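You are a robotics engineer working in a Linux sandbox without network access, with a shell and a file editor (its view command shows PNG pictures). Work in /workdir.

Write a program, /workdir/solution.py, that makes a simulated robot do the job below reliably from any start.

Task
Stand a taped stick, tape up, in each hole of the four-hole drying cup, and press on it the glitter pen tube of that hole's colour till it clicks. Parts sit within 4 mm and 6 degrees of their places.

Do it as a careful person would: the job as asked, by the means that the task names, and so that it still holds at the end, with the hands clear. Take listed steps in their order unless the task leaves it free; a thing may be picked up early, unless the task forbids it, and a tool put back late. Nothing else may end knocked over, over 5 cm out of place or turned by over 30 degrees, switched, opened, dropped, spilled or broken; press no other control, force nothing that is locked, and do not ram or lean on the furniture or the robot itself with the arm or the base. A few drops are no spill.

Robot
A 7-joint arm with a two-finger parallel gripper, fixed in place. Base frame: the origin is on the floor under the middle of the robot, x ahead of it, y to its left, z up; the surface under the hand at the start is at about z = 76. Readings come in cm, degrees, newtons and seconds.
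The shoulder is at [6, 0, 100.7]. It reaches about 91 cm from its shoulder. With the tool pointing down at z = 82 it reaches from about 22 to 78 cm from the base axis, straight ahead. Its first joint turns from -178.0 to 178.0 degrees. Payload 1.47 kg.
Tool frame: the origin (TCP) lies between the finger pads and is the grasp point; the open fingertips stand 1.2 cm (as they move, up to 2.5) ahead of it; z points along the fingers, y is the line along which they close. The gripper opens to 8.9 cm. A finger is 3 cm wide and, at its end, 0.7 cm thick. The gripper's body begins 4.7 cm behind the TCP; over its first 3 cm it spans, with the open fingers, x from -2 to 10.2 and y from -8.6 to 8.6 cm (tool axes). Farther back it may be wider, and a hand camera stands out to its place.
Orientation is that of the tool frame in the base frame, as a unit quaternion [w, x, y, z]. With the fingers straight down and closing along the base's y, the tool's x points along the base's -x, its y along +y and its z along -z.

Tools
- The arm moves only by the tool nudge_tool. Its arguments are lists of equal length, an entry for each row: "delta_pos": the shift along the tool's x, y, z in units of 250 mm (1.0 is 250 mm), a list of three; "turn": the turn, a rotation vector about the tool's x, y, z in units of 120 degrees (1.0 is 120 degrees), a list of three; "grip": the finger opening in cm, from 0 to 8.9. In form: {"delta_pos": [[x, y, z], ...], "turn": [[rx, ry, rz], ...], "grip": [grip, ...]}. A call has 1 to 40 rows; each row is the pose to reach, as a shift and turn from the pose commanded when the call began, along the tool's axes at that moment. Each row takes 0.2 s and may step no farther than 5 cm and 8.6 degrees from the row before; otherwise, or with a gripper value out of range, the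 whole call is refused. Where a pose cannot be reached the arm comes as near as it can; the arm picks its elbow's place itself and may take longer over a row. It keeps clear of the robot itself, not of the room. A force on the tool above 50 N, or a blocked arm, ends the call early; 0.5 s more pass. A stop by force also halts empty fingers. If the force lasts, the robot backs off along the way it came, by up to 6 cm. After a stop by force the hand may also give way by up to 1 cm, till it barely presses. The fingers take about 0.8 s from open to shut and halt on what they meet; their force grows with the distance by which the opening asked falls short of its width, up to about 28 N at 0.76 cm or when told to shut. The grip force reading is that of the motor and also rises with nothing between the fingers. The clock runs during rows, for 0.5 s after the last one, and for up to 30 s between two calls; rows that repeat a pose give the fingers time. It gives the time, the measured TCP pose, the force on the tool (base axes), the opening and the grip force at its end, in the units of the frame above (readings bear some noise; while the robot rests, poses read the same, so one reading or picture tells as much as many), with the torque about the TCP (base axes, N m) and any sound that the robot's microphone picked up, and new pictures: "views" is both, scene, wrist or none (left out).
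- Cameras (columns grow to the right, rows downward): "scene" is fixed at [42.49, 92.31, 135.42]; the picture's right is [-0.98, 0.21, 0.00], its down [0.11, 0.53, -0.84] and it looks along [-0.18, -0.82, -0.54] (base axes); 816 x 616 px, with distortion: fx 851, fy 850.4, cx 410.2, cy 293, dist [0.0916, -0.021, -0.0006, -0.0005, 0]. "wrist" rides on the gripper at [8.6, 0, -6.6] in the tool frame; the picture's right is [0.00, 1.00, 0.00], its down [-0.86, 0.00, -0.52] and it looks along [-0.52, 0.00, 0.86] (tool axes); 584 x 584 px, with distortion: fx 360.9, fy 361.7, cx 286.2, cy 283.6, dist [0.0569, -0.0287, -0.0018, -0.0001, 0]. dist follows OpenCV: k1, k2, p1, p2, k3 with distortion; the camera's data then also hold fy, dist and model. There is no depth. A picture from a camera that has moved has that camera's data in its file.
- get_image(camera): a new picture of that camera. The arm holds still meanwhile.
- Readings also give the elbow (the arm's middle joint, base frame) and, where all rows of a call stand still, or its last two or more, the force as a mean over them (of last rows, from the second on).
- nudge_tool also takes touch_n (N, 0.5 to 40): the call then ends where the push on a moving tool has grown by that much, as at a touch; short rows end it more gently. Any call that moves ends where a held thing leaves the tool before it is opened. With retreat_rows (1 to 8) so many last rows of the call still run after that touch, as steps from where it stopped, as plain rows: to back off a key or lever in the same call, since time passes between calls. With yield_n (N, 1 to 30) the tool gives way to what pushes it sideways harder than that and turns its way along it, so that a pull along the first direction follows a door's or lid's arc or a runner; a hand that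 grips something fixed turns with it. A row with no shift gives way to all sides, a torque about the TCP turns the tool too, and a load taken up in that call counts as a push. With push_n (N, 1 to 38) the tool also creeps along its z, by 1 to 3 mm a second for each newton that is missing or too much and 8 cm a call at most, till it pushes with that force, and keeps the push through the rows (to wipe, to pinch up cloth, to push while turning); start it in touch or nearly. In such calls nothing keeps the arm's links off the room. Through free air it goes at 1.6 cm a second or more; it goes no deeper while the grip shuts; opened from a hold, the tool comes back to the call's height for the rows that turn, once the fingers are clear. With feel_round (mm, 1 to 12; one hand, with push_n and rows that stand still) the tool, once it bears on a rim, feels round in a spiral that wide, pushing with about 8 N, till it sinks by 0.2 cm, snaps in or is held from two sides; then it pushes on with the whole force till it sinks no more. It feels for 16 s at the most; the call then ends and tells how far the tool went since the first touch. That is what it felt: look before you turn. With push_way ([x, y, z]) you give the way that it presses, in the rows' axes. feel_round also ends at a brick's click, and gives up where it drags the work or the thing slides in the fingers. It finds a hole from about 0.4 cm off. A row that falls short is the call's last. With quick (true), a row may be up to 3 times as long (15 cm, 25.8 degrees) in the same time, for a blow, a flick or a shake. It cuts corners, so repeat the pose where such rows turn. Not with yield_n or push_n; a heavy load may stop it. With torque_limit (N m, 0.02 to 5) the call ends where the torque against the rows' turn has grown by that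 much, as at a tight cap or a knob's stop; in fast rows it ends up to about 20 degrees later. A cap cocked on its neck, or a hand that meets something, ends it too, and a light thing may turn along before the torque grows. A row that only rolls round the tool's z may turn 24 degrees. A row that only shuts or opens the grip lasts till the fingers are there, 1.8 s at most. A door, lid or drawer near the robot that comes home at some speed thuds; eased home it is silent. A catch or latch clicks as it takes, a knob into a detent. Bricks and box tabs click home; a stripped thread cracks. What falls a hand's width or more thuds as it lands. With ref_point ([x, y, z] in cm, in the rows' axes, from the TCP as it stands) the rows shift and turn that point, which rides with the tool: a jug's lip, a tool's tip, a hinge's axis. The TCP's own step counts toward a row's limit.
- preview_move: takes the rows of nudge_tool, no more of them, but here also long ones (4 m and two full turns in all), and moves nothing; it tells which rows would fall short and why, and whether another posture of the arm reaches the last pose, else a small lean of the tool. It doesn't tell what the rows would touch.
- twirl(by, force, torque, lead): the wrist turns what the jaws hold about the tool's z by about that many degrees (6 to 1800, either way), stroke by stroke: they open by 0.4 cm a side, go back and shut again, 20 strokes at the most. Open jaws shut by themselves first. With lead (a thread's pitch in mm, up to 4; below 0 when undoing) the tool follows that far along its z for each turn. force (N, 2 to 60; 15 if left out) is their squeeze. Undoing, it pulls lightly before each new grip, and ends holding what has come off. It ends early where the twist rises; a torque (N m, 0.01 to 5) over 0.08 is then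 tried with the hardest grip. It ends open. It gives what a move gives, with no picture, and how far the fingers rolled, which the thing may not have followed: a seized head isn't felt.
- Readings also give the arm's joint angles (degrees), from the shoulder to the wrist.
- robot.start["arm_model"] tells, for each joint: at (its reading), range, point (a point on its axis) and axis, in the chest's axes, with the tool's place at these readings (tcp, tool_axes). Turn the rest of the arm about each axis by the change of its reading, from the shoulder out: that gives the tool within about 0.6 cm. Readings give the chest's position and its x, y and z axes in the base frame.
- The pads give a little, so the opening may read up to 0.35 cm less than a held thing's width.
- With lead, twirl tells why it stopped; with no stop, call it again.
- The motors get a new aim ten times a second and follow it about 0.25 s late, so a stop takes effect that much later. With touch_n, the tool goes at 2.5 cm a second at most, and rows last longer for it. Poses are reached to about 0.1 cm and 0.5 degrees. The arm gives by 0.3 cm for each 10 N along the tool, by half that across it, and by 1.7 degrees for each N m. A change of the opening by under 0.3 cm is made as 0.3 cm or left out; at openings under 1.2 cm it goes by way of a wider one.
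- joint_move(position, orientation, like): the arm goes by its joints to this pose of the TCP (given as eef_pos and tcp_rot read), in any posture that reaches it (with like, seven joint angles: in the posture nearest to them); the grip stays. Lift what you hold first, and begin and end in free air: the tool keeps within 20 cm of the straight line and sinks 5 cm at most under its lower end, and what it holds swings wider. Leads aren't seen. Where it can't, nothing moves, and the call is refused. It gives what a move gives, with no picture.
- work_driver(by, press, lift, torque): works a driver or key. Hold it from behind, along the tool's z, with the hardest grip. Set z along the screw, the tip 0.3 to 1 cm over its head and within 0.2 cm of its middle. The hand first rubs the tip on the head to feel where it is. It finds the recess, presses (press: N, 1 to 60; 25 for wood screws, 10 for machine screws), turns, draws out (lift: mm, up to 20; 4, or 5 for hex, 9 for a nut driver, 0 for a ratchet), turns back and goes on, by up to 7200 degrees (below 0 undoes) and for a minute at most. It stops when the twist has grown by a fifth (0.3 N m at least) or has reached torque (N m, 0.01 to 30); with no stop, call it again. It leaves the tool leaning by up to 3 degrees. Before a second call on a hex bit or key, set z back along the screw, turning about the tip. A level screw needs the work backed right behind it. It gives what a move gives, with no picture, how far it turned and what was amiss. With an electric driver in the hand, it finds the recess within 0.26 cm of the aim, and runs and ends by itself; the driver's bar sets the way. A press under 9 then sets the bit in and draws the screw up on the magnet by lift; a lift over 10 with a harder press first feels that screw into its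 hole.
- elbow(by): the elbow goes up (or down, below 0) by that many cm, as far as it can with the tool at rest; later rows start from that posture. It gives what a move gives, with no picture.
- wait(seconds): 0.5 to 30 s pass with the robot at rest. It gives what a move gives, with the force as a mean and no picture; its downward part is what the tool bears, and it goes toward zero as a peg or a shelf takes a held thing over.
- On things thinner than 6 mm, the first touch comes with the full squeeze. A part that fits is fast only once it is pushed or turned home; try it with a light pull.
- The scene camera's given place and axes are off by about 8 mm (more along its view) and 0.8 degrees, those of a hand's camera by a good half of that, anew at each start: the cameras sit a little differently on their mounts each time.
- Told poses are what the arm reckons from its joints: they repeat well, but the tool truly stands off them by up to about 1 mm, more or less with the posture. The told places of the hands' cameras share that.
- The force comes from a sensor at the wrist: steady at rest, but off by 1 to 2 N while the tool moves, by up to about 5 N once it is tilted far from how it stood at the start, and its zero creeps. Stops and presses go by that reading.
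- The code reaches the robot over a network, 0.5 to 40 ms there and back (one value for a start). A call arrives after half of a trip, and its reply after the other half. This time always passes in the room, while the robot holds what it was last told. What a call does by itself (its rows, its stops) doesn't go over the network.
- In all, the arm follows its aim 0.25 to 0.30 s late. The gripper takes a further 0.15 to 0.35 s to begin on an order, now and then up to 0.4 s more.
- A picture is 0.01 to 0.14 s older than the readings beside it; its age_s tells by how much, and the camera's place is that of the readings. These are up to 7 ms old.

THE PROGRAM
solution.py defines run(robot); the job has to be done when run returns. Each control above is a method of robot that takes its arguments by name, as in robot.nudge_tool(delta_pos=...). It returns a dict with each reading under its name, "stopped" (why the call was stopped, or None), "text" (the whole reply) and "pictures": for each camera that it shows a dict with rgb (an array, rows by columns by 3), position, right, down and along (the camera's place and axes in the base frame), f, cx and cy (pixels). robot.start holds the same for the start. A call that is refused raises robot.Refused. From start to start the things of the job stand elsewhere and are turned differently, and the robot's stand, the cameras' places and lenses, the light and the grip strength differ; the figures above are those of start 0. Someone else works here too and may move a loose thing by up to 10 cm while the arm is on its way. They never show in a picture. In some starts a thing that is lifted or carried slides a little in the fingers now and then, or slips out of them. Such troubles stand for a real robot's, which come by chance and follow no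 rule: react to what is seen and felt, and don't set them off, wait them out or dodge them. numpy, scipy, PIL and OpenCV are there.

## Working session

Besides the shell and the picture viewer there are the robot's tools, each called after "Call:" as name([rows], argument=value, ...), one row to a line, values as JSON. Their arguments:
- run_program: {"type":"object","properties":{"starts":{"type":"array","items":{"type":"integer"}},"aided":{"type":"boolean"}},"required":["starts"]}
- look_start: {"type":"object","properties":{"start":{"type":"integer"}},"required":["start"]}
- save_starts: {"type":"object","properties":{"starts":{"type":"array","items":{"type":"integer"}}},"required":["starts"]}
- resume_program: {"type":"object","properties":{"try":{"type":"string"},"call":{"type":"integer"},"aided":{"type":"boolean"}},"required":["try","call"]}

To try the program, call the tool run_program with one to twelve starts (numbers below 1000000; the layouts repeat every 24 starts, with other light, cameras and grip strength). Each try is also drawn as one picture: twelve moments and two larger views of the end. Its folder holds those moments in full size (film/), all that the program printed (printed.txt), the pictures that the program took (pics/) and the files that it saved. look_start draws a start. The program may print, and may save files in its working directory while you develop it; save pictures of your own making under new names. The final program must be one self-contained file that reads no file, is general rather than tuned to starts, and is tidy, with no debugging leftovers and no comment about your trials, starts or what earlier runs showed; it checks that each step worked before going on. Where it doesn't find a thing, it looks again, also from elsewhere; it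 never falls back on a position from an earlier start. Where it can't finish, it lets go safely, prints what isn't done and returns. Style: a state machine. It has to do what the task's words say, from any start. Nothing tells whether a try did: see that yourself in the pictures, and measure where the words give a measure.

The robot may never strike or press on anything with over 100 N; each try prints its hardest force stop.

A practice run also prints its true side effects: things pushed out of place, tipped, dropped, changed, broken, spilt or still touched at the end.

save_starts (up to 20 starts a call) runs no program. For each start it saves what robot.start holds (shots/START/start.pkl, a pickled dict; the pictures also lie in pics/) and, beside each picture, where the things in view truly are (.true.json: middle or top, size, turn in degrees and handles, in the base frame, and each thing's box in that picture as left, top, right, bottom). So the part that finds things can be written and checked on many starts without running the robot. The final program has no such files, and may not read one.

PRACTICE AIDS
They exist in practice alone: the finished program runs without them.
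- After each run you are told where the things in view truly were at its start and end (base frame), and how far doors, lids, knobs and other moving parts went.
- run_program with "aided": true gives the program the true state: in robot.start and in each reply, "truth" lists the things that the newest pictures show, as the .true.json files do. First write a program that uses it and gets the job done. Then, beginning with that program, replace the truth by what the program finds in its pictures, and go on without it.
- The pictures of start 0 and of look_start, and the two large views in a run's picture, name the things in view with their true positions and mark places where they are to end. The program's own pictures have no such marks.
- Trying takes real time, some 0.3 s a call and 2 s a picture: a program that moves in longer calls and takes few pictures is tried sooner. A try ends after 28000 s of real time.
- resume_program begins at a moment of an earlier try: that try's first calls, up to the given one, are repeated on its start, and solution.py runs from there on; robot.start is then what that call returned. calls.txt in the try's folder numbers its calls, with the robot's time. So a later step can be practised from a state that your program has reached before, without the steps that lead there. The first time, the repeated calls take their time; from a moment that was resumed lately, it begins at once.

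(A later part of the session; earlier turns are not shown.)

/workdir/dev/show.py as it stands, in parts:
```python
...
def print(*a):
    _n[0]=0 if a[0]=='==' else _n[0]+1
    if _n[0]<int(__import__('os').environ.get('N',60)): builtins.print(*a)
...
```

```bash
cd /workdir && cat >> dev/show.py <<'E'
    P=[r for n,r in L if 'wrist' in r.get('pictures',{})][-6:]
    T={tuple(t['centre']) for r in P for t in r.get('truth',[]) if t['name']=='glitter pen tube'}
    builtins.print('   tubes at end z:',sorted(c[2] for c in T))
E
N=50 python dev/show.py runs/016_start12 | cut -c1-150; N=36 python dev/show.py runs/016_start14 runs/016_start9 | cut -c1-150
```

```text
== runs/016_start12
154 ! the part slipped out of the fingers ('tube', 'red')
168 PICK_FALLEN ('tube', 'red')
184 examined [52.9 40.6 76.6] 0.72 | err [-0.02 -0.01  0.05] az 43 tilt 90.0 true yaw -46.0 tilt 90
184 side grasp 90 1.70 1.60
190 touched True 0.22
205 probe [0. 0. 0.] Probe.HOME [-0.7, 0.8, 3.4]
208 pressed True 14.50
212 untangle [  34.4    7.8   -3.5  119.6  104.9   71.2 -129.7]
229 ! the part slipped out of the fingers ('tube', 'yellow')
254 EVENT stopped in row 5: the held thing left the tool; the commanded pose is now the measured one [] [42.64, 30.96, 95.05]
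254 ! the part slipped out of the fingers ('tube', 'yellow')
268 fitted [15.  47.6 75.6] 0.63/0.45 | err [-22.69  11.1   -2.37] az -46 tilt 93.0 true yaw 51.0 tilt 102
281 fitted [46.  16.7 75.9] 0.59/0.48 | err [  0.15 -10.34  -8.86] az 134 tilt 87.1 true yaw -41.0 tilt 0
281 PICK_FALLEN ('tube', 'yellow')
294 examined [42.6 20.  75.9] 0.30 | err [-3.25 -7.02 -8.9 ] az 135 tilt 90.0 true yaw -41.0 tilt 0
294 ! the fallen part does not show from near  ('tube', 'yellow')
308 slots stick [43.89 28.65 79.6 ] []
308 slots stick [24.99 55.95 79.6 ] []
308 slots tube [44.19 28.35 77.8 ] [0.12 0.55 0.13 0.78]
308 slots tube [25.59 55.65 77.8 ] [0.21 0.4  0.42 0.39]
308 slots tube [40.29 12.75 77.8 ] [0.   0.   0.22 0.11]
321 slots stick [44.14 28.39 79.6 ] []
321 slots stick [25.24 55.69 79.6 ] []
321 slots tube [44.14 28.39 77.8 ] [0.19 0.6  0.32 0.82]
321 slots tube [25.24 55.69 77.8 ] [0.36 0.4  0.38 0.29]
321 fitted [22.9 67.7 80.1] 0.65/0.37 | err [-20.69  19.32  -6.31] az -112 tilt 50.1 true yaw -54.0 tilt 0
321 fitted [45.6 64.5 81.5] 0.61/0.35 | err [ 1.99 16.08 -4.93] az -134 tilt 31.2 true yaw -54.0 tilt 0
333 ! the part slipped out of the fingers ('tube', 'orange')
360 fitted [15.7 45.  82.8] 0.67/0.31 | err [-21.99   8.54   4.81] az 141 tilt 34.8 true yaw 53.0 tilt 102
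360 fitted [ 6.6 83.8 80.8] 0.58/0.38 | err [-37.04  35.39  -5.59] az -93 tilt 40.6 true yaw -54.0 tilt 0
373 fitted [21.9 63.2 85.9] 0.62/0.33 | err [-21.66  14.78  -0.5 ] az -85 tilt 30.1 true yaw -54.0 tilt 0
373 fitted [24.9 70.6 88.2] 0.57/0.45 | err [-18.74  22.16   1.83] az -86 tilt 16.8 true yaw -54.0 tilt 0
373 PICK_FALLEN ('tube', 'orange')
389 examined [25.1 71.4 86.9] 0.16 | err [-18.55  23.04   0.45] az -86 tilt 30.2 true yaw -54.0 tilt 0
389 ! the fallen part does not show from near  ('tube', 'orange')
403 slots stick [43.88 28.66 79.6 ] []
403 slots stick [24.98 55.66 79.6 ] []
403 slots stick [40.58 13.66 79.6 ] []
403 slots tube [44.18 28.36 77.8 ] [0.12 0.54 0.04 0.43]
403 slots tube [25.58 55.66 77.8 ] [0.22 0.33 0.43 0.41]
403 slots tube [40.28 12.76 77.8 ] [0.   0.   0.18 0.1 ]
403 fitted [17.1 43.6 83.1] 0.63/0.30 | err [-20.56   7.14   5.1 ] az 137 tilt 65.1 true yaw 53.0 tilt 102
416 slots stick [44.16 28.4  79.6 ] []
416 slots stick [25.26 55.7  79.6 ] []
416 slots tube [44.16 28.4  77.8 ] [0.19 0.62 0.42 0.48]
416 slots tube [25.26 55.7  77.8 ] [0.38 0.39 0.36 0.35]
416 fitted [23.6 64.6 86.1] 0.63/0.34 | err [-20.02  16.25  -0.26] az -91 tilt 32.1 true yaw -54.0 tilt 0
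416 fitted [14.3 32.8 84.1] 0.63/0.35 | err [-23.4   -3.71   6.13] az 24 tilt 23.7 true yaw 53.0 tilt 102
416 PICK_FALLEN ('tube', 'orange')
   tubes at end z: [0.6, 76.6, 98.7, 98.7]
== runs/016_start14
154 ! the part slipped out of the fingers ('tube', 'orange')
168 PICK_FALLEN ('tube', 'orange')
182 examined [58.6 23.5 76.7] 0.58 | err [ 0.07 -0.01  0.12] az -178 tilt 89.9 true yaw -88.0 tilt 90
182 fetch 0 90 12.00 1
187 touched True 0.15
189 STATE PUT_DOWN ('tube', 'orange')
210 slots stick [41.26 42.28 79.6 ] []
210 slots stick [72.16 17.38 79.6 ] [0.]
210 slots tube [73.06 17.08 77.8 ] [0.79 0.62 0.69]
210 slots tube [41.26 42.58 77.8 ] [0.   0.39 0.37 0.43]
210 slots tube [69.46 44.98 77.8 ] [0.19 0.   0.  ]
210 PICK_FALLEN ('tube', 'orange')
225 examined [63.4 41.5 76.7] 0.73 | err [0.   0.03 0.11] az 140 tilt 89.9 true yaw -130.0 tilt 90
225 side grasp 90 2.00 1.60
231 touched True 0.02
246 probe [0. 0. 0.] Probe.HOME [1.5, -0.8, 2.5]
249 pressed True 13.90
253 untangle [  43.1    6.7   13.7  121.7 -105.7   72.9  130.2]
271 ! the part slipped out of the fingers ('tube', 'teal')
285 PICK_FALLEN ('tube', 'teal')
299 examined [64.6  9.5 76.7] 0.50 | err [-0.03  0.01  0.08] az -140 tilt 89.7 true yaw -50.0 tilt 90
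299 side grasp 90 1.70 1.60
305 touched False -0.49
320 probe [0. 0. 0.] Probe.RIM [-1.0, -0.8, 1.4]
323 probe [-0.24  0.    0.  ] Probe.RIM [-1.1, -0.9, 1.4]
326 probe [0.24 0.   0.  ] Probe.RIM [-0.9, -0.8, 1.6]
329 probe [ 0.  -0.3  0. ] Probe.RIM [-1.1, -1.1, 1.5]
332 probe [0.  0.3 0. ] Probe.HOME [-1.0, -0.9, 3.1]
335 pressed True 14.80
339 untangle [  44.7    0.3  -33.2  127.9  103.    71.  -129.9]
356 ! the part slipped out of the fingers ('tube', 'red')
370 PICK_FALLEN ('tube', 'red')
385 examined [61.8 26.5 82.7] 0.43 | err [ 0.   -0.05  0.16] az 147 tilt 27.0 true yaw -90.0 tilt 27
385 side grasp 90 2.00 1.60
391 touched True 0.22
   tubes at end z: [98.7, 98.7, 98.7, 98.7]
== runs/016_start9
154 ! the part slipped out of the fingers ('tube', 'red')
214 ! the part slipped out of the fingers ('tube', 'yellow')
275 ! the part slipped out of the fingers ('tube', 'orange')
289 PICK_FALLEN ('tube', 'orange')
305 examined [55.6 32.  76.7] 0.68 | err [-0.09  0.07  0.1 ] az 70 tilt 90.2 true yaw -20.0 tilt 90
305 fetch 0 90 12.00 1
309 touched True -0.12
311 STATE PUT_DOWN ('tube', 'orange')
330 slots stick [64.84 31.14 79.6 ] []
330 slots stick [31.84 49.74 79.6 ] []
330 slots stick [46.54 15.24 79.6 ] []
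330 slots tube [65.44 30.84 77.8 ] [0.   0.77 0.35 0.21]
330 slots tube [32.44 49.44 77.8 ] [0.26 0.33 0.25 0.3 ]
330 slots tube [46.24 14.34 77.8 ] [0.   0.   0.21 0.14]
343 slots stick [65.15 30.54 79.6 ] []
343 slots stick [31.85 49.74 79.6 ] []
343 slots tube [65.75 30.54 77.8 ] [0.   0.78 0.34 0.11]
343 slots tube [32.45 49.44 77.8 ] [0.44 0.34 0.29 0.34]
343 fitted [45.4 34.3 76.6] 0.71/0.74 | err [-0.03 -0.06  0.05] az -60 tilt 90.7 true yaw 30.0 tilt 90
343 PICK_FALLEN ('tube', 'orange')
356 examined [45.3 34.4 76.6] 0.66 | err [-0.13  0.04  0.05] az -60 tilt 90.2 true yaw 30.0 tilt 90
356 side grasp 90 1.70 1.60
362 touched True 1.30
362 ! the fingers met something ('tube', 'orange')
376 slots stick [64.83 31.14 79.6 ] []
376 slots stick [31.83 49.74 79.6 ] []
376 slots stick [46.83 15.54 79.6 ] []
376 slots tube [65.43 30.84 77.8 ] [0.   0.76 0.36 0.2 ]
376 slots tube [32.43 49.44 77.8 ] [0.24 0.36 0.49 0.33]
376 slots tube [46.23 14.04 77.8 ] [0.   0.   0.21 0.15]
389 slots stick [65.12 30.54 79.6 ] []
389 slots stick [31.82 49.74 79.6 ] []
389 slots tube [65.72 30.54 77.8 ] [0.   0.78 0.34 0.08]
389 slots tube [32.42 49.44 77.8 ] [0.39 0.36 0.29 0.32]
389 fitted [29.  67.6 79.4] 0.68/0.32 | err [-18.85  17.07  -7.04] az 28 tilt 49.5 true yaw -78.0 tilt 0
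   tubes at end z: [98.7, 98.7, 98.7, 98.7]
```

```bash
cd /workdir && wc -l src/*.py && cat src/a_base.py && cat dev/build.py && cat dev/show.py
```

```text
  223 src/a_base.py
  469 src/b_vision.py
  111 src/c_arm.py
  193 src/d_scene.py
  464 src/e_job.py
 1460 total
"""Stand a taped stick in each hole of the drying cup and click the matching glitter tube onto it.

Lengths are in cm, angles in degrees, forces in N, and places in the robot's base frame.
"""
from collections import Counter, namedtuple
from enum import Enum, auto
from functools import partial
from itertools import islice, product

import cv2
import numpy as np
from scipy.optimize import least_squares, linear_sum_assignment
from scipy.spatial.transform import Rotation

# ---------------------------------------------------------------- the robot and the parts

UP = np.array([0.0, 0.0, 1.0])
SHOULDER = np.array([6.0, 0.0, 100.7])
WRIST_BACK, WRIST_OFFSET, ARM_LENGTH = 24.7, 7.6, 62.5   # wrist joint from the TCP; usable stretch
FOREARM_RADIUS, LOWEST_ELBOW = 6.0, 114.0
USUAL_JOINTS = (-25.0, 0.0, 100.0, 0.0, 75.0, 0.0)       # from the second joint on
FINGERTIP, PAD_HALF = 2.5, 1.55                          # ahead of the TCP when nearly shut; half width
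CAMERA_OUT, CAMERA_BACK = 8.6, 6.6                       # the hand's camera from the TCP
WIDE_OPEN = 8.5
LEAN = 25.0                                              # the tool's usual outward lean

TABLE = 76.0
LID = TABLE + 11.2
CUP_RADIUS, HOLE_CIRCLE, RING_RADIUS = 4.7, 2.9, 1.32
BLOCK_HALF = np.array([8.5, 3.5])
PEG_HEIGHT = 2.8
SLOTS = 4.2 * np.array([-1.5, -0.5, 0.5, 1.5])
TAPE_LENGTH = 3.0
ROUNDING = 0.3                                           # of the edge at a part's top
OVERHEAD = TABLE + 37                                    # the empty hand clears everything from here up

RING_HUES = {"red": -2.0, "orange": 19.0, "yellow": 50.0, "teal": 180.0}
TAPE_HUE, WOOD_HUE = -140.0, 35.0

# mouth: the height at which the part's tip starts to go in; depth: how far it goes in from there
Kind = namedtuple("Kind", "name length radius tip_radius block_top stock_top mouth depth")
STICK = Kind("stick", 16.5, 0.35, 0.3, TABLE + 3.6, TABLE + 17.1, LID, 9.0)
TUBE = Kind("tube", 14.0, 0.6, 0.6, TABLE + 1.8, TABLE + 15.8, LID + 7.5, 3.0)

Task = namedtuple("Task", "kind colour")
TASKS = [Task(kind, colour) for kind in (STICK, TUBE) for colour in RING_HUES]

# How a part sits in the fingers: the angle between the two, how far ahead of the TCP the part
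# passes, and how far under its top.
Hold = namedtuple("Hold", "lean ahead down")
TOP_HOLDS = [Hold(LEAN, ahead, 1.2 + 0.9 * ahead) for ahead in (0.0, 2.2, 3.6)]

PICK_LOOKS = [(7, 9), (1, 5)]    # the hand looks at a standing part from so far back and above its top
SIDE_APPROACH = 6.0              # and comes at a fallen part from so far off
AIM_ERROR, CATCH = 0.3, 0.2      # how far off the aim may be; how near it must be for a part to slip in
MOST_SETBACKS, MOST_PRESSES, MOST_PROBES = 5, 3, 16

Block = namedtuple("Block", "centre yaw")
Grasp = namedtuple("Grasp", "pos rot width rod")    # rod: the part as it lies once the fingers have shut


class Trouble(Exception):
    """The step in hand did not go as planned."""


class Rod:
    """A stick or a tube. Its tip is the end that goes in: the bare end or the open end."""

    def __init__(self, kind, top, axis=UP, colour=None, hue=TAPE_HUE):
        self.kind, self.top, self.axis = kind, np.array(top, float), unit(axis)
        self.colour, self.hue = colour, hue

    @property
    def tip(self):
        return self.top - self.kind.length * self.axis

    @property
    def middle(self):
        return self.top - self.kind.length / 2 * self.axis

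    @property
    def upright(self):
        return self.axis[2] > np.cos(np.radians(8))

    @property
    def axes(self):
        """A frame with z along the rod and x pointing under it."""
        return turn(UP, bearing(self.axis)) @ turn((0, 1, 0), np.degrees(np.arccos(self.axis[2])))

    def points(self):
        return np.linspace(self.tip, self.top, 25)

    def at(self, top, axis=UP):
        return Rod(self.kind, top, axis, self.colour, self.hue)

    def moved(self, shift=(0, 0, 0), rot=np.eye(3)):
        return self.at(rot @ self.top + shift, rot @ self.axis)

    def through(self, tip, top):
        """The same part, laid midway between two points."""
        return self.at((tip + top + self.kind.length * unit(top - tip)) / 2, top - tip)

    def reversed(self):
        return self.at(self.tip, -self.axis)

    def swung(self, angle, down):
        """The same part, turned on the table about a point so far under its top."""
        pivot = self.top - down * self.axis
        return self.moved(-pivot).moved(pivot, turn(UP, angle))

    def grasp(self, hold, roll):
        """The tool's pose for a hold, rolled round the part by an angle."""
        rot = self.axes @ frame(roll, hold.lean)
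        return self.top - hold.down * self.axis - hold.ahead * rot[:, 2], rot


# ---------------------------------------------------------------- geometry

def unit(a):
    return a / np.maximum(np.linalg.norm(a, axis=-1, keepdims=True), 1e-9)


def wrap(angle):
    return (angle + 180.0) % 360.0 - 180.0


def heading(azimuth):
    a = np.radians(azimuth)
    return np.stack([np.cos(a), np.sin(a), np.zeros_like(a)], -1)


def bearing(vector):
    return np.degrees(np.arctan2(vector[..., 1], vector[..., 0]))


def azimuth_of(point):
    return bearing(point - SHOULDER)


def level(point, z):
    return np.array([point[0], point[1], z], float)


def flat_distance(a, b):
    return np.linalg.norm(a[..., :2] - b[..., :2], axis=-1)


def turn(axis, angle):
    return Rotation.from_rotvec(np.radians(angle) * np.asarray(axis, float)).as_matrix()


def frame(azimuth, lean=LEAN):
    """Tool axes for fingers that lean from straight down toward an azimuth, camera on that side."""
    out, s, c = heading(azimuth), np.sin(np.radians(lean)), np.cos(np.radians(lean))
    z, x = s * out - c * UP, c * out + s * UP
    return np.column_stack([x, np.cross(z, x), z])


def twist(pos, rot):
    """How far the tool is turned from facing straight out from the shoulder."""
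    return wrap(bearing(rot[:, 1]) + 90 - azimuth_of(pos))


def in_reach(pos, rot):
    arm = pos - WRIST_BACK * rot[:, 2] - SHOULDER
    along = arm @ rot[:, 2]
    return np.hypot(along, np.linalg.norm(arm - along * rot[:, 2]) - WRIST_OFFSET) <= ARM_LENGTH


def pulled_in(pos, rot):
    """The place itself, or the nearest one toward the robot that the arm reaches."""
    inward = -heading(azimuth_of(pos))
    return next((p for p in pos + np.arange(0, 40, 0.5)[:, None] * inward if in_reach(p, rot)), pos)


def column(pos, rot, z):
    """Poses from a pose straight up to a height, giving way toward the robot where the reach ends."""
    heights = np.linspace(pos[2], z, int((z - pos[2]) / 2.4) + 2)
    return [(pos, rot)] + [(pulled_in(level(pos, height), rot), rot) for height in heights[1:]]


def path(stops, step, turn_step):
    """Closely spaced poses on straight lines through some poses, the first left out."""
    poses = []
    for (p0, r0), (p1, r1) in zip(stops, stops[1:]):
        spin = Rotation.from_matrix(r0.T @ r1).as_rotvec(degrees=True)
        count = int(max(1, np.ceil(np.linalg.norm(p1 - p0) / step), np.ceil(np.linalg.norm(spin) / turn_step)))
        poses += [(p0 + t * (p1 - p0), r0 @ turn(spin, t)) for t in np.arange(1, count + 1) / count]
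    return poses


def grid(centre, half, step, z):
    a = np.arange(-half, half + step / 2, step)
    x, y = np.meshgrid(centre[0] + a, centre[1] + a, indexing="ij")
    return np.stack([x, y, np.full_like(x, z)], -1)


def hand_boxes(width):
    """The hand as boxes (low corner, high corner) in the tool frame; the first eight are the fingers."""
    w = width / 2
    side = [((-PAD_HALF, w, 1.6), (PAD_HALF, w + 0.8, FINGERTIP)),
            ((-PAD_HALF, w, -2.0), (PAD_HALF, w + 1.15, 1.6)),
            ((-PAD_HALF, w, -3.2), (PAD_HALF, w + 2.2, -2.0)),
            ((-1.7, 0.4, -6.0), (1.7, w + 4.3, -3.2))]
    mirrored = [((lo[0], -hi[1], lo[2]), (hi[0], -lo[1], hi[2])) for lo, hi in side]
    body = [((-2.4, -5.8, -16.0), (3.8, 5.8, -4.7)),
            ((-4.7, -2.0, -12.5), (-2.0, 2.0, -6.5)),
            ((3.8, -2.4, -12.0), (10.3, 2.4, -4.7)),
            ((-4.5, -4.5, -19.0), (4.5, 4.5, -12.0)),
            ((-8.0, -8.0, -30.0), (8.0, 8.0, -19.0))]
    return np.array(side + mirrored + body)


def corners(boxes):
    return np.stack([np.stack([boxes[:, i, 0], boxes[:, j, 1], boxes[:, k, 2]], -1)
                     for i, j, k in product((0, 1), repeat=3)], 1)


def distance_to_line(points, a, b):
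    along = np.clip((points - a) @ unit(b - a), 0, np.linalg.norm(b - a))
    return np.linalg.norm(points - a - along[..., None] * unit(b - a), axis=-1)


"""build.py dev [hook] | final"""
import sys,glob,re
src=''.join(open(f).read() for f in sorted(glob.glob('/workdir/src/*.py')))
if sys.argv[1]=='dev':
    h=open('/workdir/dev/harness.py').read()
    if len(sys.argv)>2: h=h.replace('#HOOK',open(sys.argv[2]).read())
    open('/workdir/solution.py','w').write(src+h)
else:
    src=''.join(l for l in src.splitlines(True) if not l.strip().startswith('trace('))
    if sys.argv[1]=='final': open('/workdir/solution.py','w').write(src)
open('/workdir/dev/sol.py','w').write(''.join(open(f).read() for f in sorted(glob.glob('/workdir/src/*.py')))+"\nTR=[False]\ndef trace(*a):\n    if TR[0]: print(*a)\n")
import builtins
_n=[0]
def print(*a):
    _n[0]=0 if a[0]=='==' else _n[0]+1
    if _n[0]<int(__import__('os').environ.get('N',60)): builtins.print(*a)
"""show.py rundir... : brief story of runs, with truth beside the fits"""
import sys,re,pickle,numpy as np
np.set_printoptions(precision=2,suppress=True,linewidth=200)
full='-v' in sys.argv
for d in [a for a in sys.argv[1:] if a[0]!='-']:
    print('==',d); L=pickle.load(open(d+'/log.pkl','rb')); task=''; odd=False
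    for l in open(d+'/out.txt'):
        w=l.split()
        if not w or not w[0].isdigit(): print(l.rstrip()[:160]); continue
        k=int(w[0]); l=l.rstrip()
        if w[1]=='STATE':
            task=' '.join(w[3:])
            if w[2]=='PICK_FALLEN': odd=True; print(k,'PICK_FALLEN',task)
            if w[2]=='NEXT_PART': odd=False
            if w[2] in('PUT_DOWN','VERIFY') or (w[2]=='FIND_CUP' and k): print(l)
            continue
        if w[1]=='fallen':
            sc=w[-1]
            if float(sc)<0.3: print(k,'nothing',sc)
            continue
        if w[1]=='outline': sc+='/'+w[-1]; continue
        if w[1]=='fitted' and '-f' not in sys.argv and float(sc[:4])>.8: continue
        if w[1] in('fitted','examined'):
            v=[float(x) for x in re.findall(r'-?\d+\.\d*',l)]; mid=(np.array(v[:3])+v[3:6])/2
            T=[t for n,r in L[max(0,k-12):k+1] for t in r.get('truth',[]) if t['name'] in('taped stick','glitter pen tube')]
            t=min(T[::-1],key=lambda t:np.linalg.norm(t['centre']-mid)); ax=np.array(v[3:6])-v[:3]
            print(k,w[1],mid.round(1),sc if w[1]=='fitted' else w[-1],'| err',mid-t['centre'],'az %.0f tilt %.1f'%(np.degrees(np.arctan2(ax[1],ax[0])),np.degrees(np.arccos(ax[2]/np.linalg.norm(ax)))),'true yaw',t['yaw'],'tilt',t['tilt']); continue
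        if w[1]=='TROUBLE': print(k,'!',l[len(w[0])+9:][:40],task); continue
        if full or w[1] in('ERROR','END') or (w[1]=='EVENT' and 'HOOK' not in l) or (odd and w[1] not in('delivery','cup','standing','slot','loose','bore','outline','untangled','inserted','tip')) or (w[1]=='probe' and 'HOME' not in l) or (w[1]=='pressed' and 'False' in l): print(l[:150])
    print(open(d+'/printed.txt').read().strip().split('\n')[-1])
    P=[r for n,r in L if 'wrist' in r.get('pictures',{})][-6:]
    T={tuple(t['centre']) for r in P for t in r.get('truth',[]) if t['name']=='glitter pen tube'}
    builtins.print('   tubes at end z:',sorted(c[2] for c in T))
```

```bash
cd /workdir && cat src/e_job.py
```

```text
# ---------------------------------------------------------------- the job

class State(Enum):
    FIND_CUP = auto()
    CALIBRATE = auto()
    SURVEY = auto()
    TAKE_STOCK = auto()
    SEARCH = auto()
    NEXT_PART = auto()
    PICK = auto()
    PICK_FALLEN = auto()
    CARRY = auto()
    INSERT = auto()
    PRESS = auto()
    RELEASE = auto()
    RECOVER = auto()
    PUT_DOWN = auto()
    VERIFY = auto()
    DONE = auto()


class Probe(Enum):
    HOME = auto()       # the part went in
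    RIM = auto()        # it landed on an edge
    BESIDE = auto()     # it met nothing


class Job:
    """The state machine. Each state is a method that returns the next state or raises Trouble."""

    def __init__(self, robot):
        self.robot, self.arm, self.scene = robot, Arm(robot), Scene()
        self.task = self.rod = None     # the task in hand, and its part
        self.put_at = None              # a pose in which that part can be set down
        self.lowest = None              # how far down its tip can be brought
        self.first_views = self.views = None
        self.fruitless = 0              # searches in a row that found nothing
        self.passed_over = []           # parts that the hand has no room to take for now
        self.lost = 0                   # parts given up as gone
        self.setbacks = Counter()       # by task
        self.presses = Counter()        # by task
        self.clicked = set()

    def run(self):
        state = State.FIND_CUP
        while state is not State.DONE:
            trace("STATE", state.name, self.task and (self.task[0].name, self.task[1]))
            try:
                state = getattr(self, state.name.lower())()
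            except (Trouble, self.robot.Refused) as trouble:
                print(f"{state.name}: {trouble}")
                trace("TROUBLE", trouble)
                self.setbacks[self.task] += 1
                state = State.RECOVER if self.setbacks[self.task] <= MOST_SETBACKS + 3 else State.DONE
        self.report()

    def report(self):
        if self.arm.held:
            self.arm.let_go()
        undone = [f"{task.kind.name} of the {task.colour} hole" for task in TASKS if task not in self.scene.placed]
        print("Not done: " + ", ".join(undone) if undone else "All four sticks stand in the cup, each with its tube on.")
        for task in self.scene.placed:
            if task.kind is TUBE and task not in self.clicked:
                print(f"The {task.colour} tube was pressed hard, but no click was heard.")

    # ------------------------------------------------------------ moving and looking

    def travel(self, pos, rot):
        """Rise, cross and come down to a pose, by the lowest route that is clear of the things."""
        arm = self.arm
        arm.lift_elbow()
        wound = -arm.reply["joint angles"][6]
        roll = twist(pos, rot) - wound - wrap(twist(arm.pos, arm.rot) - wound)
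        floor, aside = max(pos[2], arm.pos[2]), heading(bearing(pos - arm.pos) + 90)
        heights = [floor] + [z for z in TABLE + np.array([12.0, 20.0, 28.0, 35.0, 45.0]) if z > floor]
        gap = partial(self.scene.clearance, width=arm.reply["width"], held=arm.held)
        for z, detour in product(heights, (0, 12, -12)):
            ascent, descent = column(arm.pos, arm.rot, z), column(pos, rot, z)[::-1]
            crossing = [ascent[-1], descent[0]]
            if detour or abs(roll) > 120:
                middle = level((arm.pos + pos) / 2 + detour * aside, z)
                halfway = frame(azimuth_of(middle) + twist(arm.pos, arm.rot) + roll / 2)
                crossing.insert(1, (pulled_in(middle, halfway), halfway))
            legs = ((ascent, min(gap([(arm.pos, arm.rot)]) - 0.2, 0.1)), (crossing, 1.0), (descent, 0.1))
            if all(gap(path(stops, 1.5, 5.0)) > least for stops, least in legs):
                for stops, _ in legs:
                    arm.follow(stops)
                return
        raise Trouble("there is no clear way for the hand")

    def look_from(self, pos, rot):
        self.travel(pulled_in(pos, rot), rot)
        return self.arm.look()

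    def look_round(self, shift=0):
        """Pictures of the whole work place from six stations, all moved round the robot by an angle."""
        self.arm.untangle()
        self.arm.rise(OVERHEAD)
        self.arm.move(grip=WIDE_OPEN)
        centre, views = level(self.scene.cup, 0), []
        for swing, back, lean in ((0, 2, 20), (22, 5, 25), (22, 18, 42), (0, 18, 42), (-22, 18, 42), (-22, 5, 25)):
            azimuth, radius = azimuth_of(centre) + swing + shift, max(flat_distance(centre, SHOULDER) - back, 36)
            views.append(self.look_from(level(SHOULDER + radius * heading(azimuth), OVERHEAD), frame(azimuth, lean)))
        return views

    def look_across(self, spot, azimuth):
        """A slanting picture of a spot, from the side that an azimuth names and as low as the things allow."""
        rot = frame(azimuth, 0)
        for z in np.arange(spot[2] + 8, OVERHEAD + 4, 4.0):
            pos = pulled_in(level(spot, z) + (0.85 * (z + CAMERA_BACK - spot[2]) - CAMERA_OUT) * heading(azimuth), rot)
            if self.scene.clearance([(pos + rise * UP, rot) for rise in range(0, 30, 3)], WIDE_OPEN) > 1.5:
                break
        return self.look_from(pos, rot)

    def cup_in_place(self, view):
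        """Check the cup in a view that shows its rings, and follow it if it stands a little off."""
        rings = holes_of(self.scene.cup)[:, None] + RING_RADIUS * heading(np.arange(0, 360, 45.0))
        shown = view.sees(view.project(rings)).mean()
        fit = fit_cup(view, self.scene.cup)
        trace("cup", fit.cup - self.scene.cup, fit.share, shown)
        if fit.share > 0.6:
            self.scene.cup = fit.cup
        return shown < 0.4 or fit.share > 0.3 * shown

    # ------------------------------------------------------------ finding things

    def find_cup(self):
        """Look where the cup was, or where the fixed camera suggests, then sweep round till it shows."""
        arm, scene = self.arm, self.scene
        height = OVERHEAD + (9 if arm.held else 1)
        arm.rise(height)
        if not arm.held:
            arm.move(grip=WIDE_OPEN)
        hints = [scene.cup] if scene.cup is not None else cup_candidates(View(self.robot.start, "scene", Optics()), SHOULDER, 85)
        spots = [level(hint, 0) - 10 * heading(azimuth_of(level(hint, 0))) for hint in hints[:1]]
        spots += [SHOULDER + 48 * heading(azimuth_of(arm.pos) + a) for a in (0, -30, -60, -90, 30, 60)]
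        for spot in spots:
            view = self.look_from(level(spot, height), frame(azimuth_of(spot)))
            fit = detect_cup(view, view.pos, 45)
            trace("find cup", fit.cup, fit.share)
            if fit.share > 0.5:
                scene.cup, scene.hole_number = fit.cup, ring_order([view], fit.cup)
                return State.CALIBRATE if self.first_views is None else State.CARRY if arm.held else State.SURVEY
        raise Trouble("the drying cup was not found")

    def calibrate(self):
        """Look at the cup from many sides to learn how the camera sits on the hand and sees colours."""
        scene, optics = self.scene, self.arm.optics
        centre, views = level(scene.cup, 0), []
        for swing, back, height, lean in ((0, 10, 38, 25), (55, 4, 28, 25), (0, 10, 28, 40),
                                          (-55, 4, 28, 25), (0, 1, 33, 15)):
            azimuth = azimuth_of(centre) + swing
            views.append(self.look_from(level(centre - back * heading(azimuth), TABLE + height), frame(azimuth, lean)))
        self.views = self.look_round()
        found = [(view, detect_cup(view, centre, 20)) for view in views + self.views]
        found = [(view, fit) for view, fit in found if fit.share > 0.6]
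        mount, cup, misfit = calibrate(*zip(*found)) if len(found) >= 8 else (None, None, np.inf)
        trace("mount", mount, cup, misfit, len(found))
        if misfit > 0.2:
            raise Trouble("the pictures of the cup do not agree")
        first = found[0][0]
        optics.mount, optics.black = mount, np.percentile(first.rgb, 0.5, (0, 1))
        lid = first.project(level(cup, LID) + heading(np.arange(0, 360, 15.0)))
        optics.white = np.median(sample(first.rgb, lid), 0)
        for view in views + self.views:
            view.apply(optics)
        scene.cup, scene.hole_number = cup, ring_order([view for view, _ in found], cup)
        return State.TAKE_STOCK

    def survey(self):
        self.views = self.look_round((0, 11, -11)[(self.fruitless + self.setbacks[self.task] // 2) % 3])
        return State.TAKE_STOCK if self.cup_in_place(self.views[0]) else State.FIND_CUP

    def take_stock(self):
        """Find the blocks and the parts that stand in them."""
        scene, views = self.scene, self.views
        (stick_block, sticks), (tube_block, tubes) = (find_stock(views, kind, scene.cup) for kind in (STICK, TUBE))
        scene.blocks.update({kind: block for kind, block in ((STICK, stick_block), (TUBE, tube_block)) if block})
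        tubes = name_colours(tubes, {colour: hue for colour, hue in scene.hues.items() if (TUBE, colour) not in scene.placed})
        scene.hues.update({rod.colour: rod.hue for rod in tubes})
        scene.loose = sticks + tubes
        if self.first_views is None:
            self.first_views = views
            for view in views:
                view.allow_for(scene.loose, scene.cup)
        trace("loose", *[(rod.colour, rod.top, round(float(rod.hue))) for rod in scene.loose])
        return State.SEARCH

    def search(self):
        """Find the parts that are neither in stock nor done; failing that, survey again from elsewhere."""
        scene = self.scene
        for rod in scene.missing():
            if not self.find_in_cup(rod):
                self.find_on_table(rod)
        if len(scene.missing()) > self.lost and self.fruitless < 2:
            self.fruitless += 1
            return State.SURVEY
        self.fruitless, self.lost = 0, len(scene.missing())
        return State.NEXT_PART

    def find_in_cup(self, rod):
        """A stick that has dropped into a hole is done; a tube that has dropped onto a stick is still loose."""
        scene = self.scene
        for task in self.open_tasks(rod.kind):
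            there = rod.at(scene.home(task).top)
            if not any(flat_distance(there.top, other.top) < 1 for other in scene.loose) and seen_standing(self.views, there, 0.4):
                if rod.kind is STICK or task in self.clicked:
                    scene.placed.add(task)
                else:
                    scene.loose.append(there)
                return True
        return False

    def find_on_table(self, rod):
        scene = self.scene
        for view in self.views:
            view.allow_for(scene.rods(), scene.cup)
        rod, score = find_fallen(self.first_views, self.views, rod, scene.cup)
        trace("fallen", rod.tip, rod.top, score)
        if score < 0.55:
            return
        rod, score = fit_rod(self.views, rod, 1.0)
        trace("outline", score)
        if score < 0.3:
            return
        if rod.upright:
            rod = rod.at(level(rod.middle, scene.ground(rod.middle) + rod.kind.length))
            rod = fit_standing(self.views, rod, 0.6)
        trace("fitted", rod.tip, rod.top)
        hue = bearing(colour_at(self.views, rod.points()))
        likeness = min((other for other in scene.missing() if other.kind is rod.kind), key=lambda other: abs(wrap(other.hue - hue)))
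        scene.loose.append(likeness.at(rod.top, rod.axis))

    # ------------------------------------------------------------ one part

    def open_tasks(self, kind):
        placed = self.scene.placed
        return [task for task in TASKS if task.kind is kind and task not in placed
                and (kind is STICK or (STICK, task.colour) in placed)]

    def next_part(self):
        """Sticks first, then tubes; the hole farthest from the stock first, so that none is in the way."""
        scene = self.scene
        for kind in (STICK, TUBE):
            stock = scene.blocks[kind].centre if kind in scene.blocks else SHOULDER
            options = [(task, rod) for task in self.open_tasks(kind) if self.setbacks[task] <= MOST_SETBACKS
                       for rod in scene.loose if rod.colour == scene.home(task).colour and rod not in self.passed_over]
            if options:
                self.task, self.rod = min(options, key=lambda option: (
                    self.setbacks[option[0]] // 3, -flat_distance(scene.hole(option[0].colour), stock),
                    not option[1].upright, flat_distance(option[1].top, scene.cup)))
                return State.PICK if self.rod.upright else State.PICK_FALLEN
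        self.task = None
        return State.VERIFY

    def pick(self):
        """Look twice at a standing part, take it by its upper end and draw it out."""
        arm, rod = self.arm, self.rod
        arm.move(grip=2 * rod.kind.radius + 1.7)
        plan = self.scene.plan_top_grasp(rod, arm.grip)
        if not plan:
            return self.pass_over()
        hold, azimuth = plan
        for (back, above), reach in zip(PICK_LOOKS, (0.9, 0.4)):
            view = self.look_from(rod.top - back * heading(azimuth) + above * UP, frame(azimuth))
            rod = seen_standing([view], rod, reach)
            if not rod:
                raise Trouble("the part is not where it was")
        goal = rod.grasp(hold, azimuth)[0]
        arm.reach(level(goal, rod.top[2] + 3.5))
        if not arm.move(arm.pos + goal - arm.measured, step=1.0, touch_n=5):
            raise Trouble("the fingers met something")
        self.close_on(rod)
        if rod.kind is TUBE and np.linalg.norm(rod.top - self.scene.home(self.task).top) < 0.8:
            return State.PRESS
        arm.reach(arm.pos + 4.5 * UP, step=1.0)
        return State.CARRY

    def pick_fallen(self):
        """Look at a lying or leaning part from all round, and pinch it with the fingertips."""
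        arm, scene = self.arm, self.scene
        rod = self.examine(self.rod)
        scene.loose[scene.loose.index(self.rod)] = self.rod = rod
        places = scene.handy_places(bare_places(self.views, rod, scene.cup), rod)
        direct = scene.plan_side_grasp(rod, self.task)
        grasp = direct or scene.plan_fetch(rod, places)
        if not grasp:
            return self.pass_over()
        goal, rot, forward = grasp.pos, grasp.rot, grasp.rot[:, 2]
        arm.move(grip=grasp.width)
        self.travel(goal - SIDE_APPROACH * forward, rot)
        arm.reach(goal - 2.5 * forward, step=1.5)
        touched = not arm.move(arm.pos + goal + 0.5 * forward - arm.measured, step=0.25, touch_n=4)
        trace("touched", touched, (goal - arm.measured) @ forward)
        if touched and (goal - arm.measured) @ forward > 1.2:
            raise Trouble("the fingers met something")
        self.close_on(grasp.rod)
        arm.reach(arm.pos + 4.5 * UP, step=1.0)
        self.put_at = scene.plan_lay_down(grasp, places, rod) or self.put_at
        return State.CARRY if direct else State.PUT_DOWN

    def examine(self, rod):
        """A fallen part as it shows from near by, from both ends and both sides."""
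        scene, out = self.scene, azimuth_of(rod.middle)
        self.arm.move(grip=WIDE_OPEN)
        swings = np.clip(wrap(bearing(rod.axis) - out + 90.0 * np.arange(4)), -150, 150)
        spots = [rod.top, rod.middle, rod.tip, rod.middle]
        views = [self.look_across(spots[k], out + swings[k]) for k in swings.argsort()]
        for view in views:
            view.allow_for([other for other in scene.rods() if other is not rod], scene.cup)
        rod, score = fit_rod(views, top_first(views, fit_rod(views, rod, 1.0)[0]), 0.3)
        trace("examined", rod.tip, rod.top, score)
        if score < 0.35:
            raise Trouble("the fallen part does not show from near by")
        return scene.settled(rod)

    def pass_over(self):
        trace("TROUBLE", "passed over", self.rod.tip, self.rod.top)
        self.passed_over.append(self.rod)
        return State.NEXT_PART

    def close_on(self, rod):
        arm = self.arm
        arm.move(grip=0)
        if abs(arm.reply["width"] - 2 * rod.kind.radius) > 0.35:
            raise Trouble("the fingers did not close on the part")
        self.scene.loose.remove(self.rod)
        self.put_at = (arm.pos, arm.rot)
        arm.hold(rod)
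        arm.held.top[1] = arm.held.axis[1] = 0      # the pads centre it

    def carry(self):
        """Bring the part beside the cup, measure its tip and the cup, and hold it over its place."""
        arm, scene, (kind, colour) = self.arm, self.scene, self.task
        plan = scene.plan_delivery(arm.held, self.task, favoured=(0, 45, -45)[self.setbacks[self.task] % 3])
        if not plan:
            return State.PUT_DOWN
        azimuth, side, self.lowest = plan
        rot, height = frame(azimuth, lean_of(arm.held)), carry_height(kind)
        views = [self.look_from(level(scene.cup, height) + off * heading(side) - rot @ arm.held.tip, rot) for off in (12, 8.5)]
        if not self.cup_in_place(views[-1]):
            return State.FIND_CUP
        arm.hold(fit_held_tip(views, arm.held_now(), 0.6))
        rot = frame(azimuth, lean_of(arm.held))
        above = level(scene.hole(colour), height) - rot @ arm.held.tip
        arm.reach(above + 3 * heading(side), rot)
        arm.reach(above)
        return State.INSERT if self.cup_in_place(arm.look()) else State.FIND_CUP

    def insert(self):
        """Lower the part by touch. Each try that fails narrows down where its place can be."""
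        kind = self.task.kind
        errors = grid((0, 0), 1.2, 0.06, 0).reshape(-1, 3)
        belief = (1 + (errors ** 2).sum(1) / AIM_ERROR ** 2) ** -2
        distances = flat_distance(errors[:, None], errors)
        caught = np.clip(1.5 - distances / CATCH, 0, 1)
        for _ in range(MOST_PROBES):
            k = (caught @ belief).argmax()
            outcome = self.probe(self.scene.hole(self.task.colour) + errors[k])
            trace("probe", errors[k], outcome, self.arm.reply["contact_force"])
            if outcome is Probe.HOME:
                return State.PRESS if kind is TUBE else State.RELEASE
            belief *= 1 - caught[k]
            if kind is TUBE:
                apart = np.clip((distances[k] - TUBE.radius - STICK.radius) / 0.3 + 0.7, 0.02, 0.98)
                belief *= apart if outcome is Probe.BESIDE else 1 - apart
        raise Trouble("the part did not go in")

    def probe(self, aim):
        """Lower the held part's tip at one spot, and lift it again unless it goes home."""
        arm, kind = self.arm, self.task.kind
        seat = kind.mouth - kind.depth

        def lower(z, step, force):
            drop = arm.held_now().tip[2] - z
            return drop < 0.2 or arm.move(arm.pos - drop * UP, step=step, touch_n=force)

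        arm.move(arm.pos + level(aim - arm.held_now().tip, 0))
        if not (lower(kind.mouth + 1.2, 0.5, 4) and lower(kind.mouth - 1.0, 0.25, 4)):
            arm.move(arm.pos + 0.6 * UP)
            return Probe.RIM
        free = lower(self.lowest if self.lowest > seat else seat - 0.7, 0.5, 5)
        trace("inserted", not free, arm.held_now().tip[2] - seat, arm.reply["contact_force"])
        if not free or self.lowest > seat:
            return Probe.HOME
        arm.move(arm.pos + (kind.mouth + 1.2 - arm.held_now().tip[2]) * UP, step=1.0)
        return Probe.BESIDE

    def press(self):
        """Push the tube down in small steps till it clicks."""
        arm, start = self.arm, self.arm.pos
        for _ in range(8):
            if arm.heard("snap", "click") or arm.push > 24:
                break
            arm.move(arm.pos - 0.35 * UP, rest=2)
        trace("pressed", arm.heard("snap", "click"), arm.push)
        if arm.heard("snap", "click"):
            self.clicked.add(self.task)
        elif arm.push < 7:
            raise Trouble("the tube met nothing firm")
        self.presses[self.task] += 1
        arm.move(level(start, min(start[2], arm.measured[2] + 0.1)))
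        return State.RELEASE

    def release(self):
        """Let go, lift the hand off along the part, and see that it stands in its place."""
        arm, scene = self.arm, self.scene
        top, home = arm.held_now().top, scene.home(self.task)
        arm.let_go()
        arm.reach(level(arm.pos, max(top[2], home.top[2]) + 3.5), step=2.0)
        scene.placed.add(self.task)
        self.passed_over.clear()
        arm.untangle()
        azimuth = azimuth_of(home.top)
        view = self.look_from(home.top + 5 * UP, frame(azimuth))
        stands = seen_standing([view], home, 0.4)
        if not stands or self.task not in self.clicked and 0 < self.presses[self.task] < MOST_PRESSES:
            scene.placed.remove(self.task)
            raise Trouble("no click was heard" if stands else "the part does not stand in its place")
        return State.NEXT_PART

    # ------------------------------------------------------------ setbacks and the end

    def recover(self):
        """Free the hand, then try the delivery again or take stock anew."""
        arm = self.arm
        if arm.held:
            arm.untangle()
            arm.rise(arm.pos[2] + max(carry_height(arm.held.kind) - arm.held_now().tip[2], 0))
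            return State.CARRY if self.setbacks[self.task] <= MOST_SETBACKS else State.PUT_DOWN
        if arm.grip < arm.reply["width"] - 0.2:
            arm.let_go()
        arm.untangle()
        arm.rise(OVERHEAD)
        if self.task is None and self.setbacks[None] > MOST_SETBACKS:
            return State.DONE
        return State.FIND_CUP if self.first_views is None else State.SURVEY

    def put_down(self):
        """Set the held part down, where it was taken or in a better place, and take stock anew."""
        arm, (pos, rot) = self.arm, self.put_at
        self.travel(pos + 4.5 * UP, rot)
        arm.move(pos - 0.3 * UP, step=0.4, touch_n=3)
        arm.let_go()
        arm.reach(arm.pos + 4.0 * UP, step=1.0)
        self.setbacks[self.task] += 1
        return State.SURVEY

    def verify(self):
        """A last look at the whole; the hand stays up and clear."""
        scene = self.scene
        views = self.look_round()
        if not self.cup_in_place(views[0]):
            return State.FIND_CUP
        for colour in RING_HUES:
            tops = [task for task in (Task(TUBE, colour), Task(STICK, colour)) if task in scene.placed][:1]
            if tops and not seen_standing(views, scene.home(tops[0]), 0.5):
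                scene.placed.remove(tops[0])
                raise Trouble(f"the {tops[0].kind.name} of the {colour} hole is no longer in its place")
        return State.DONE


def run(robot):
    Job(robot).run()
```

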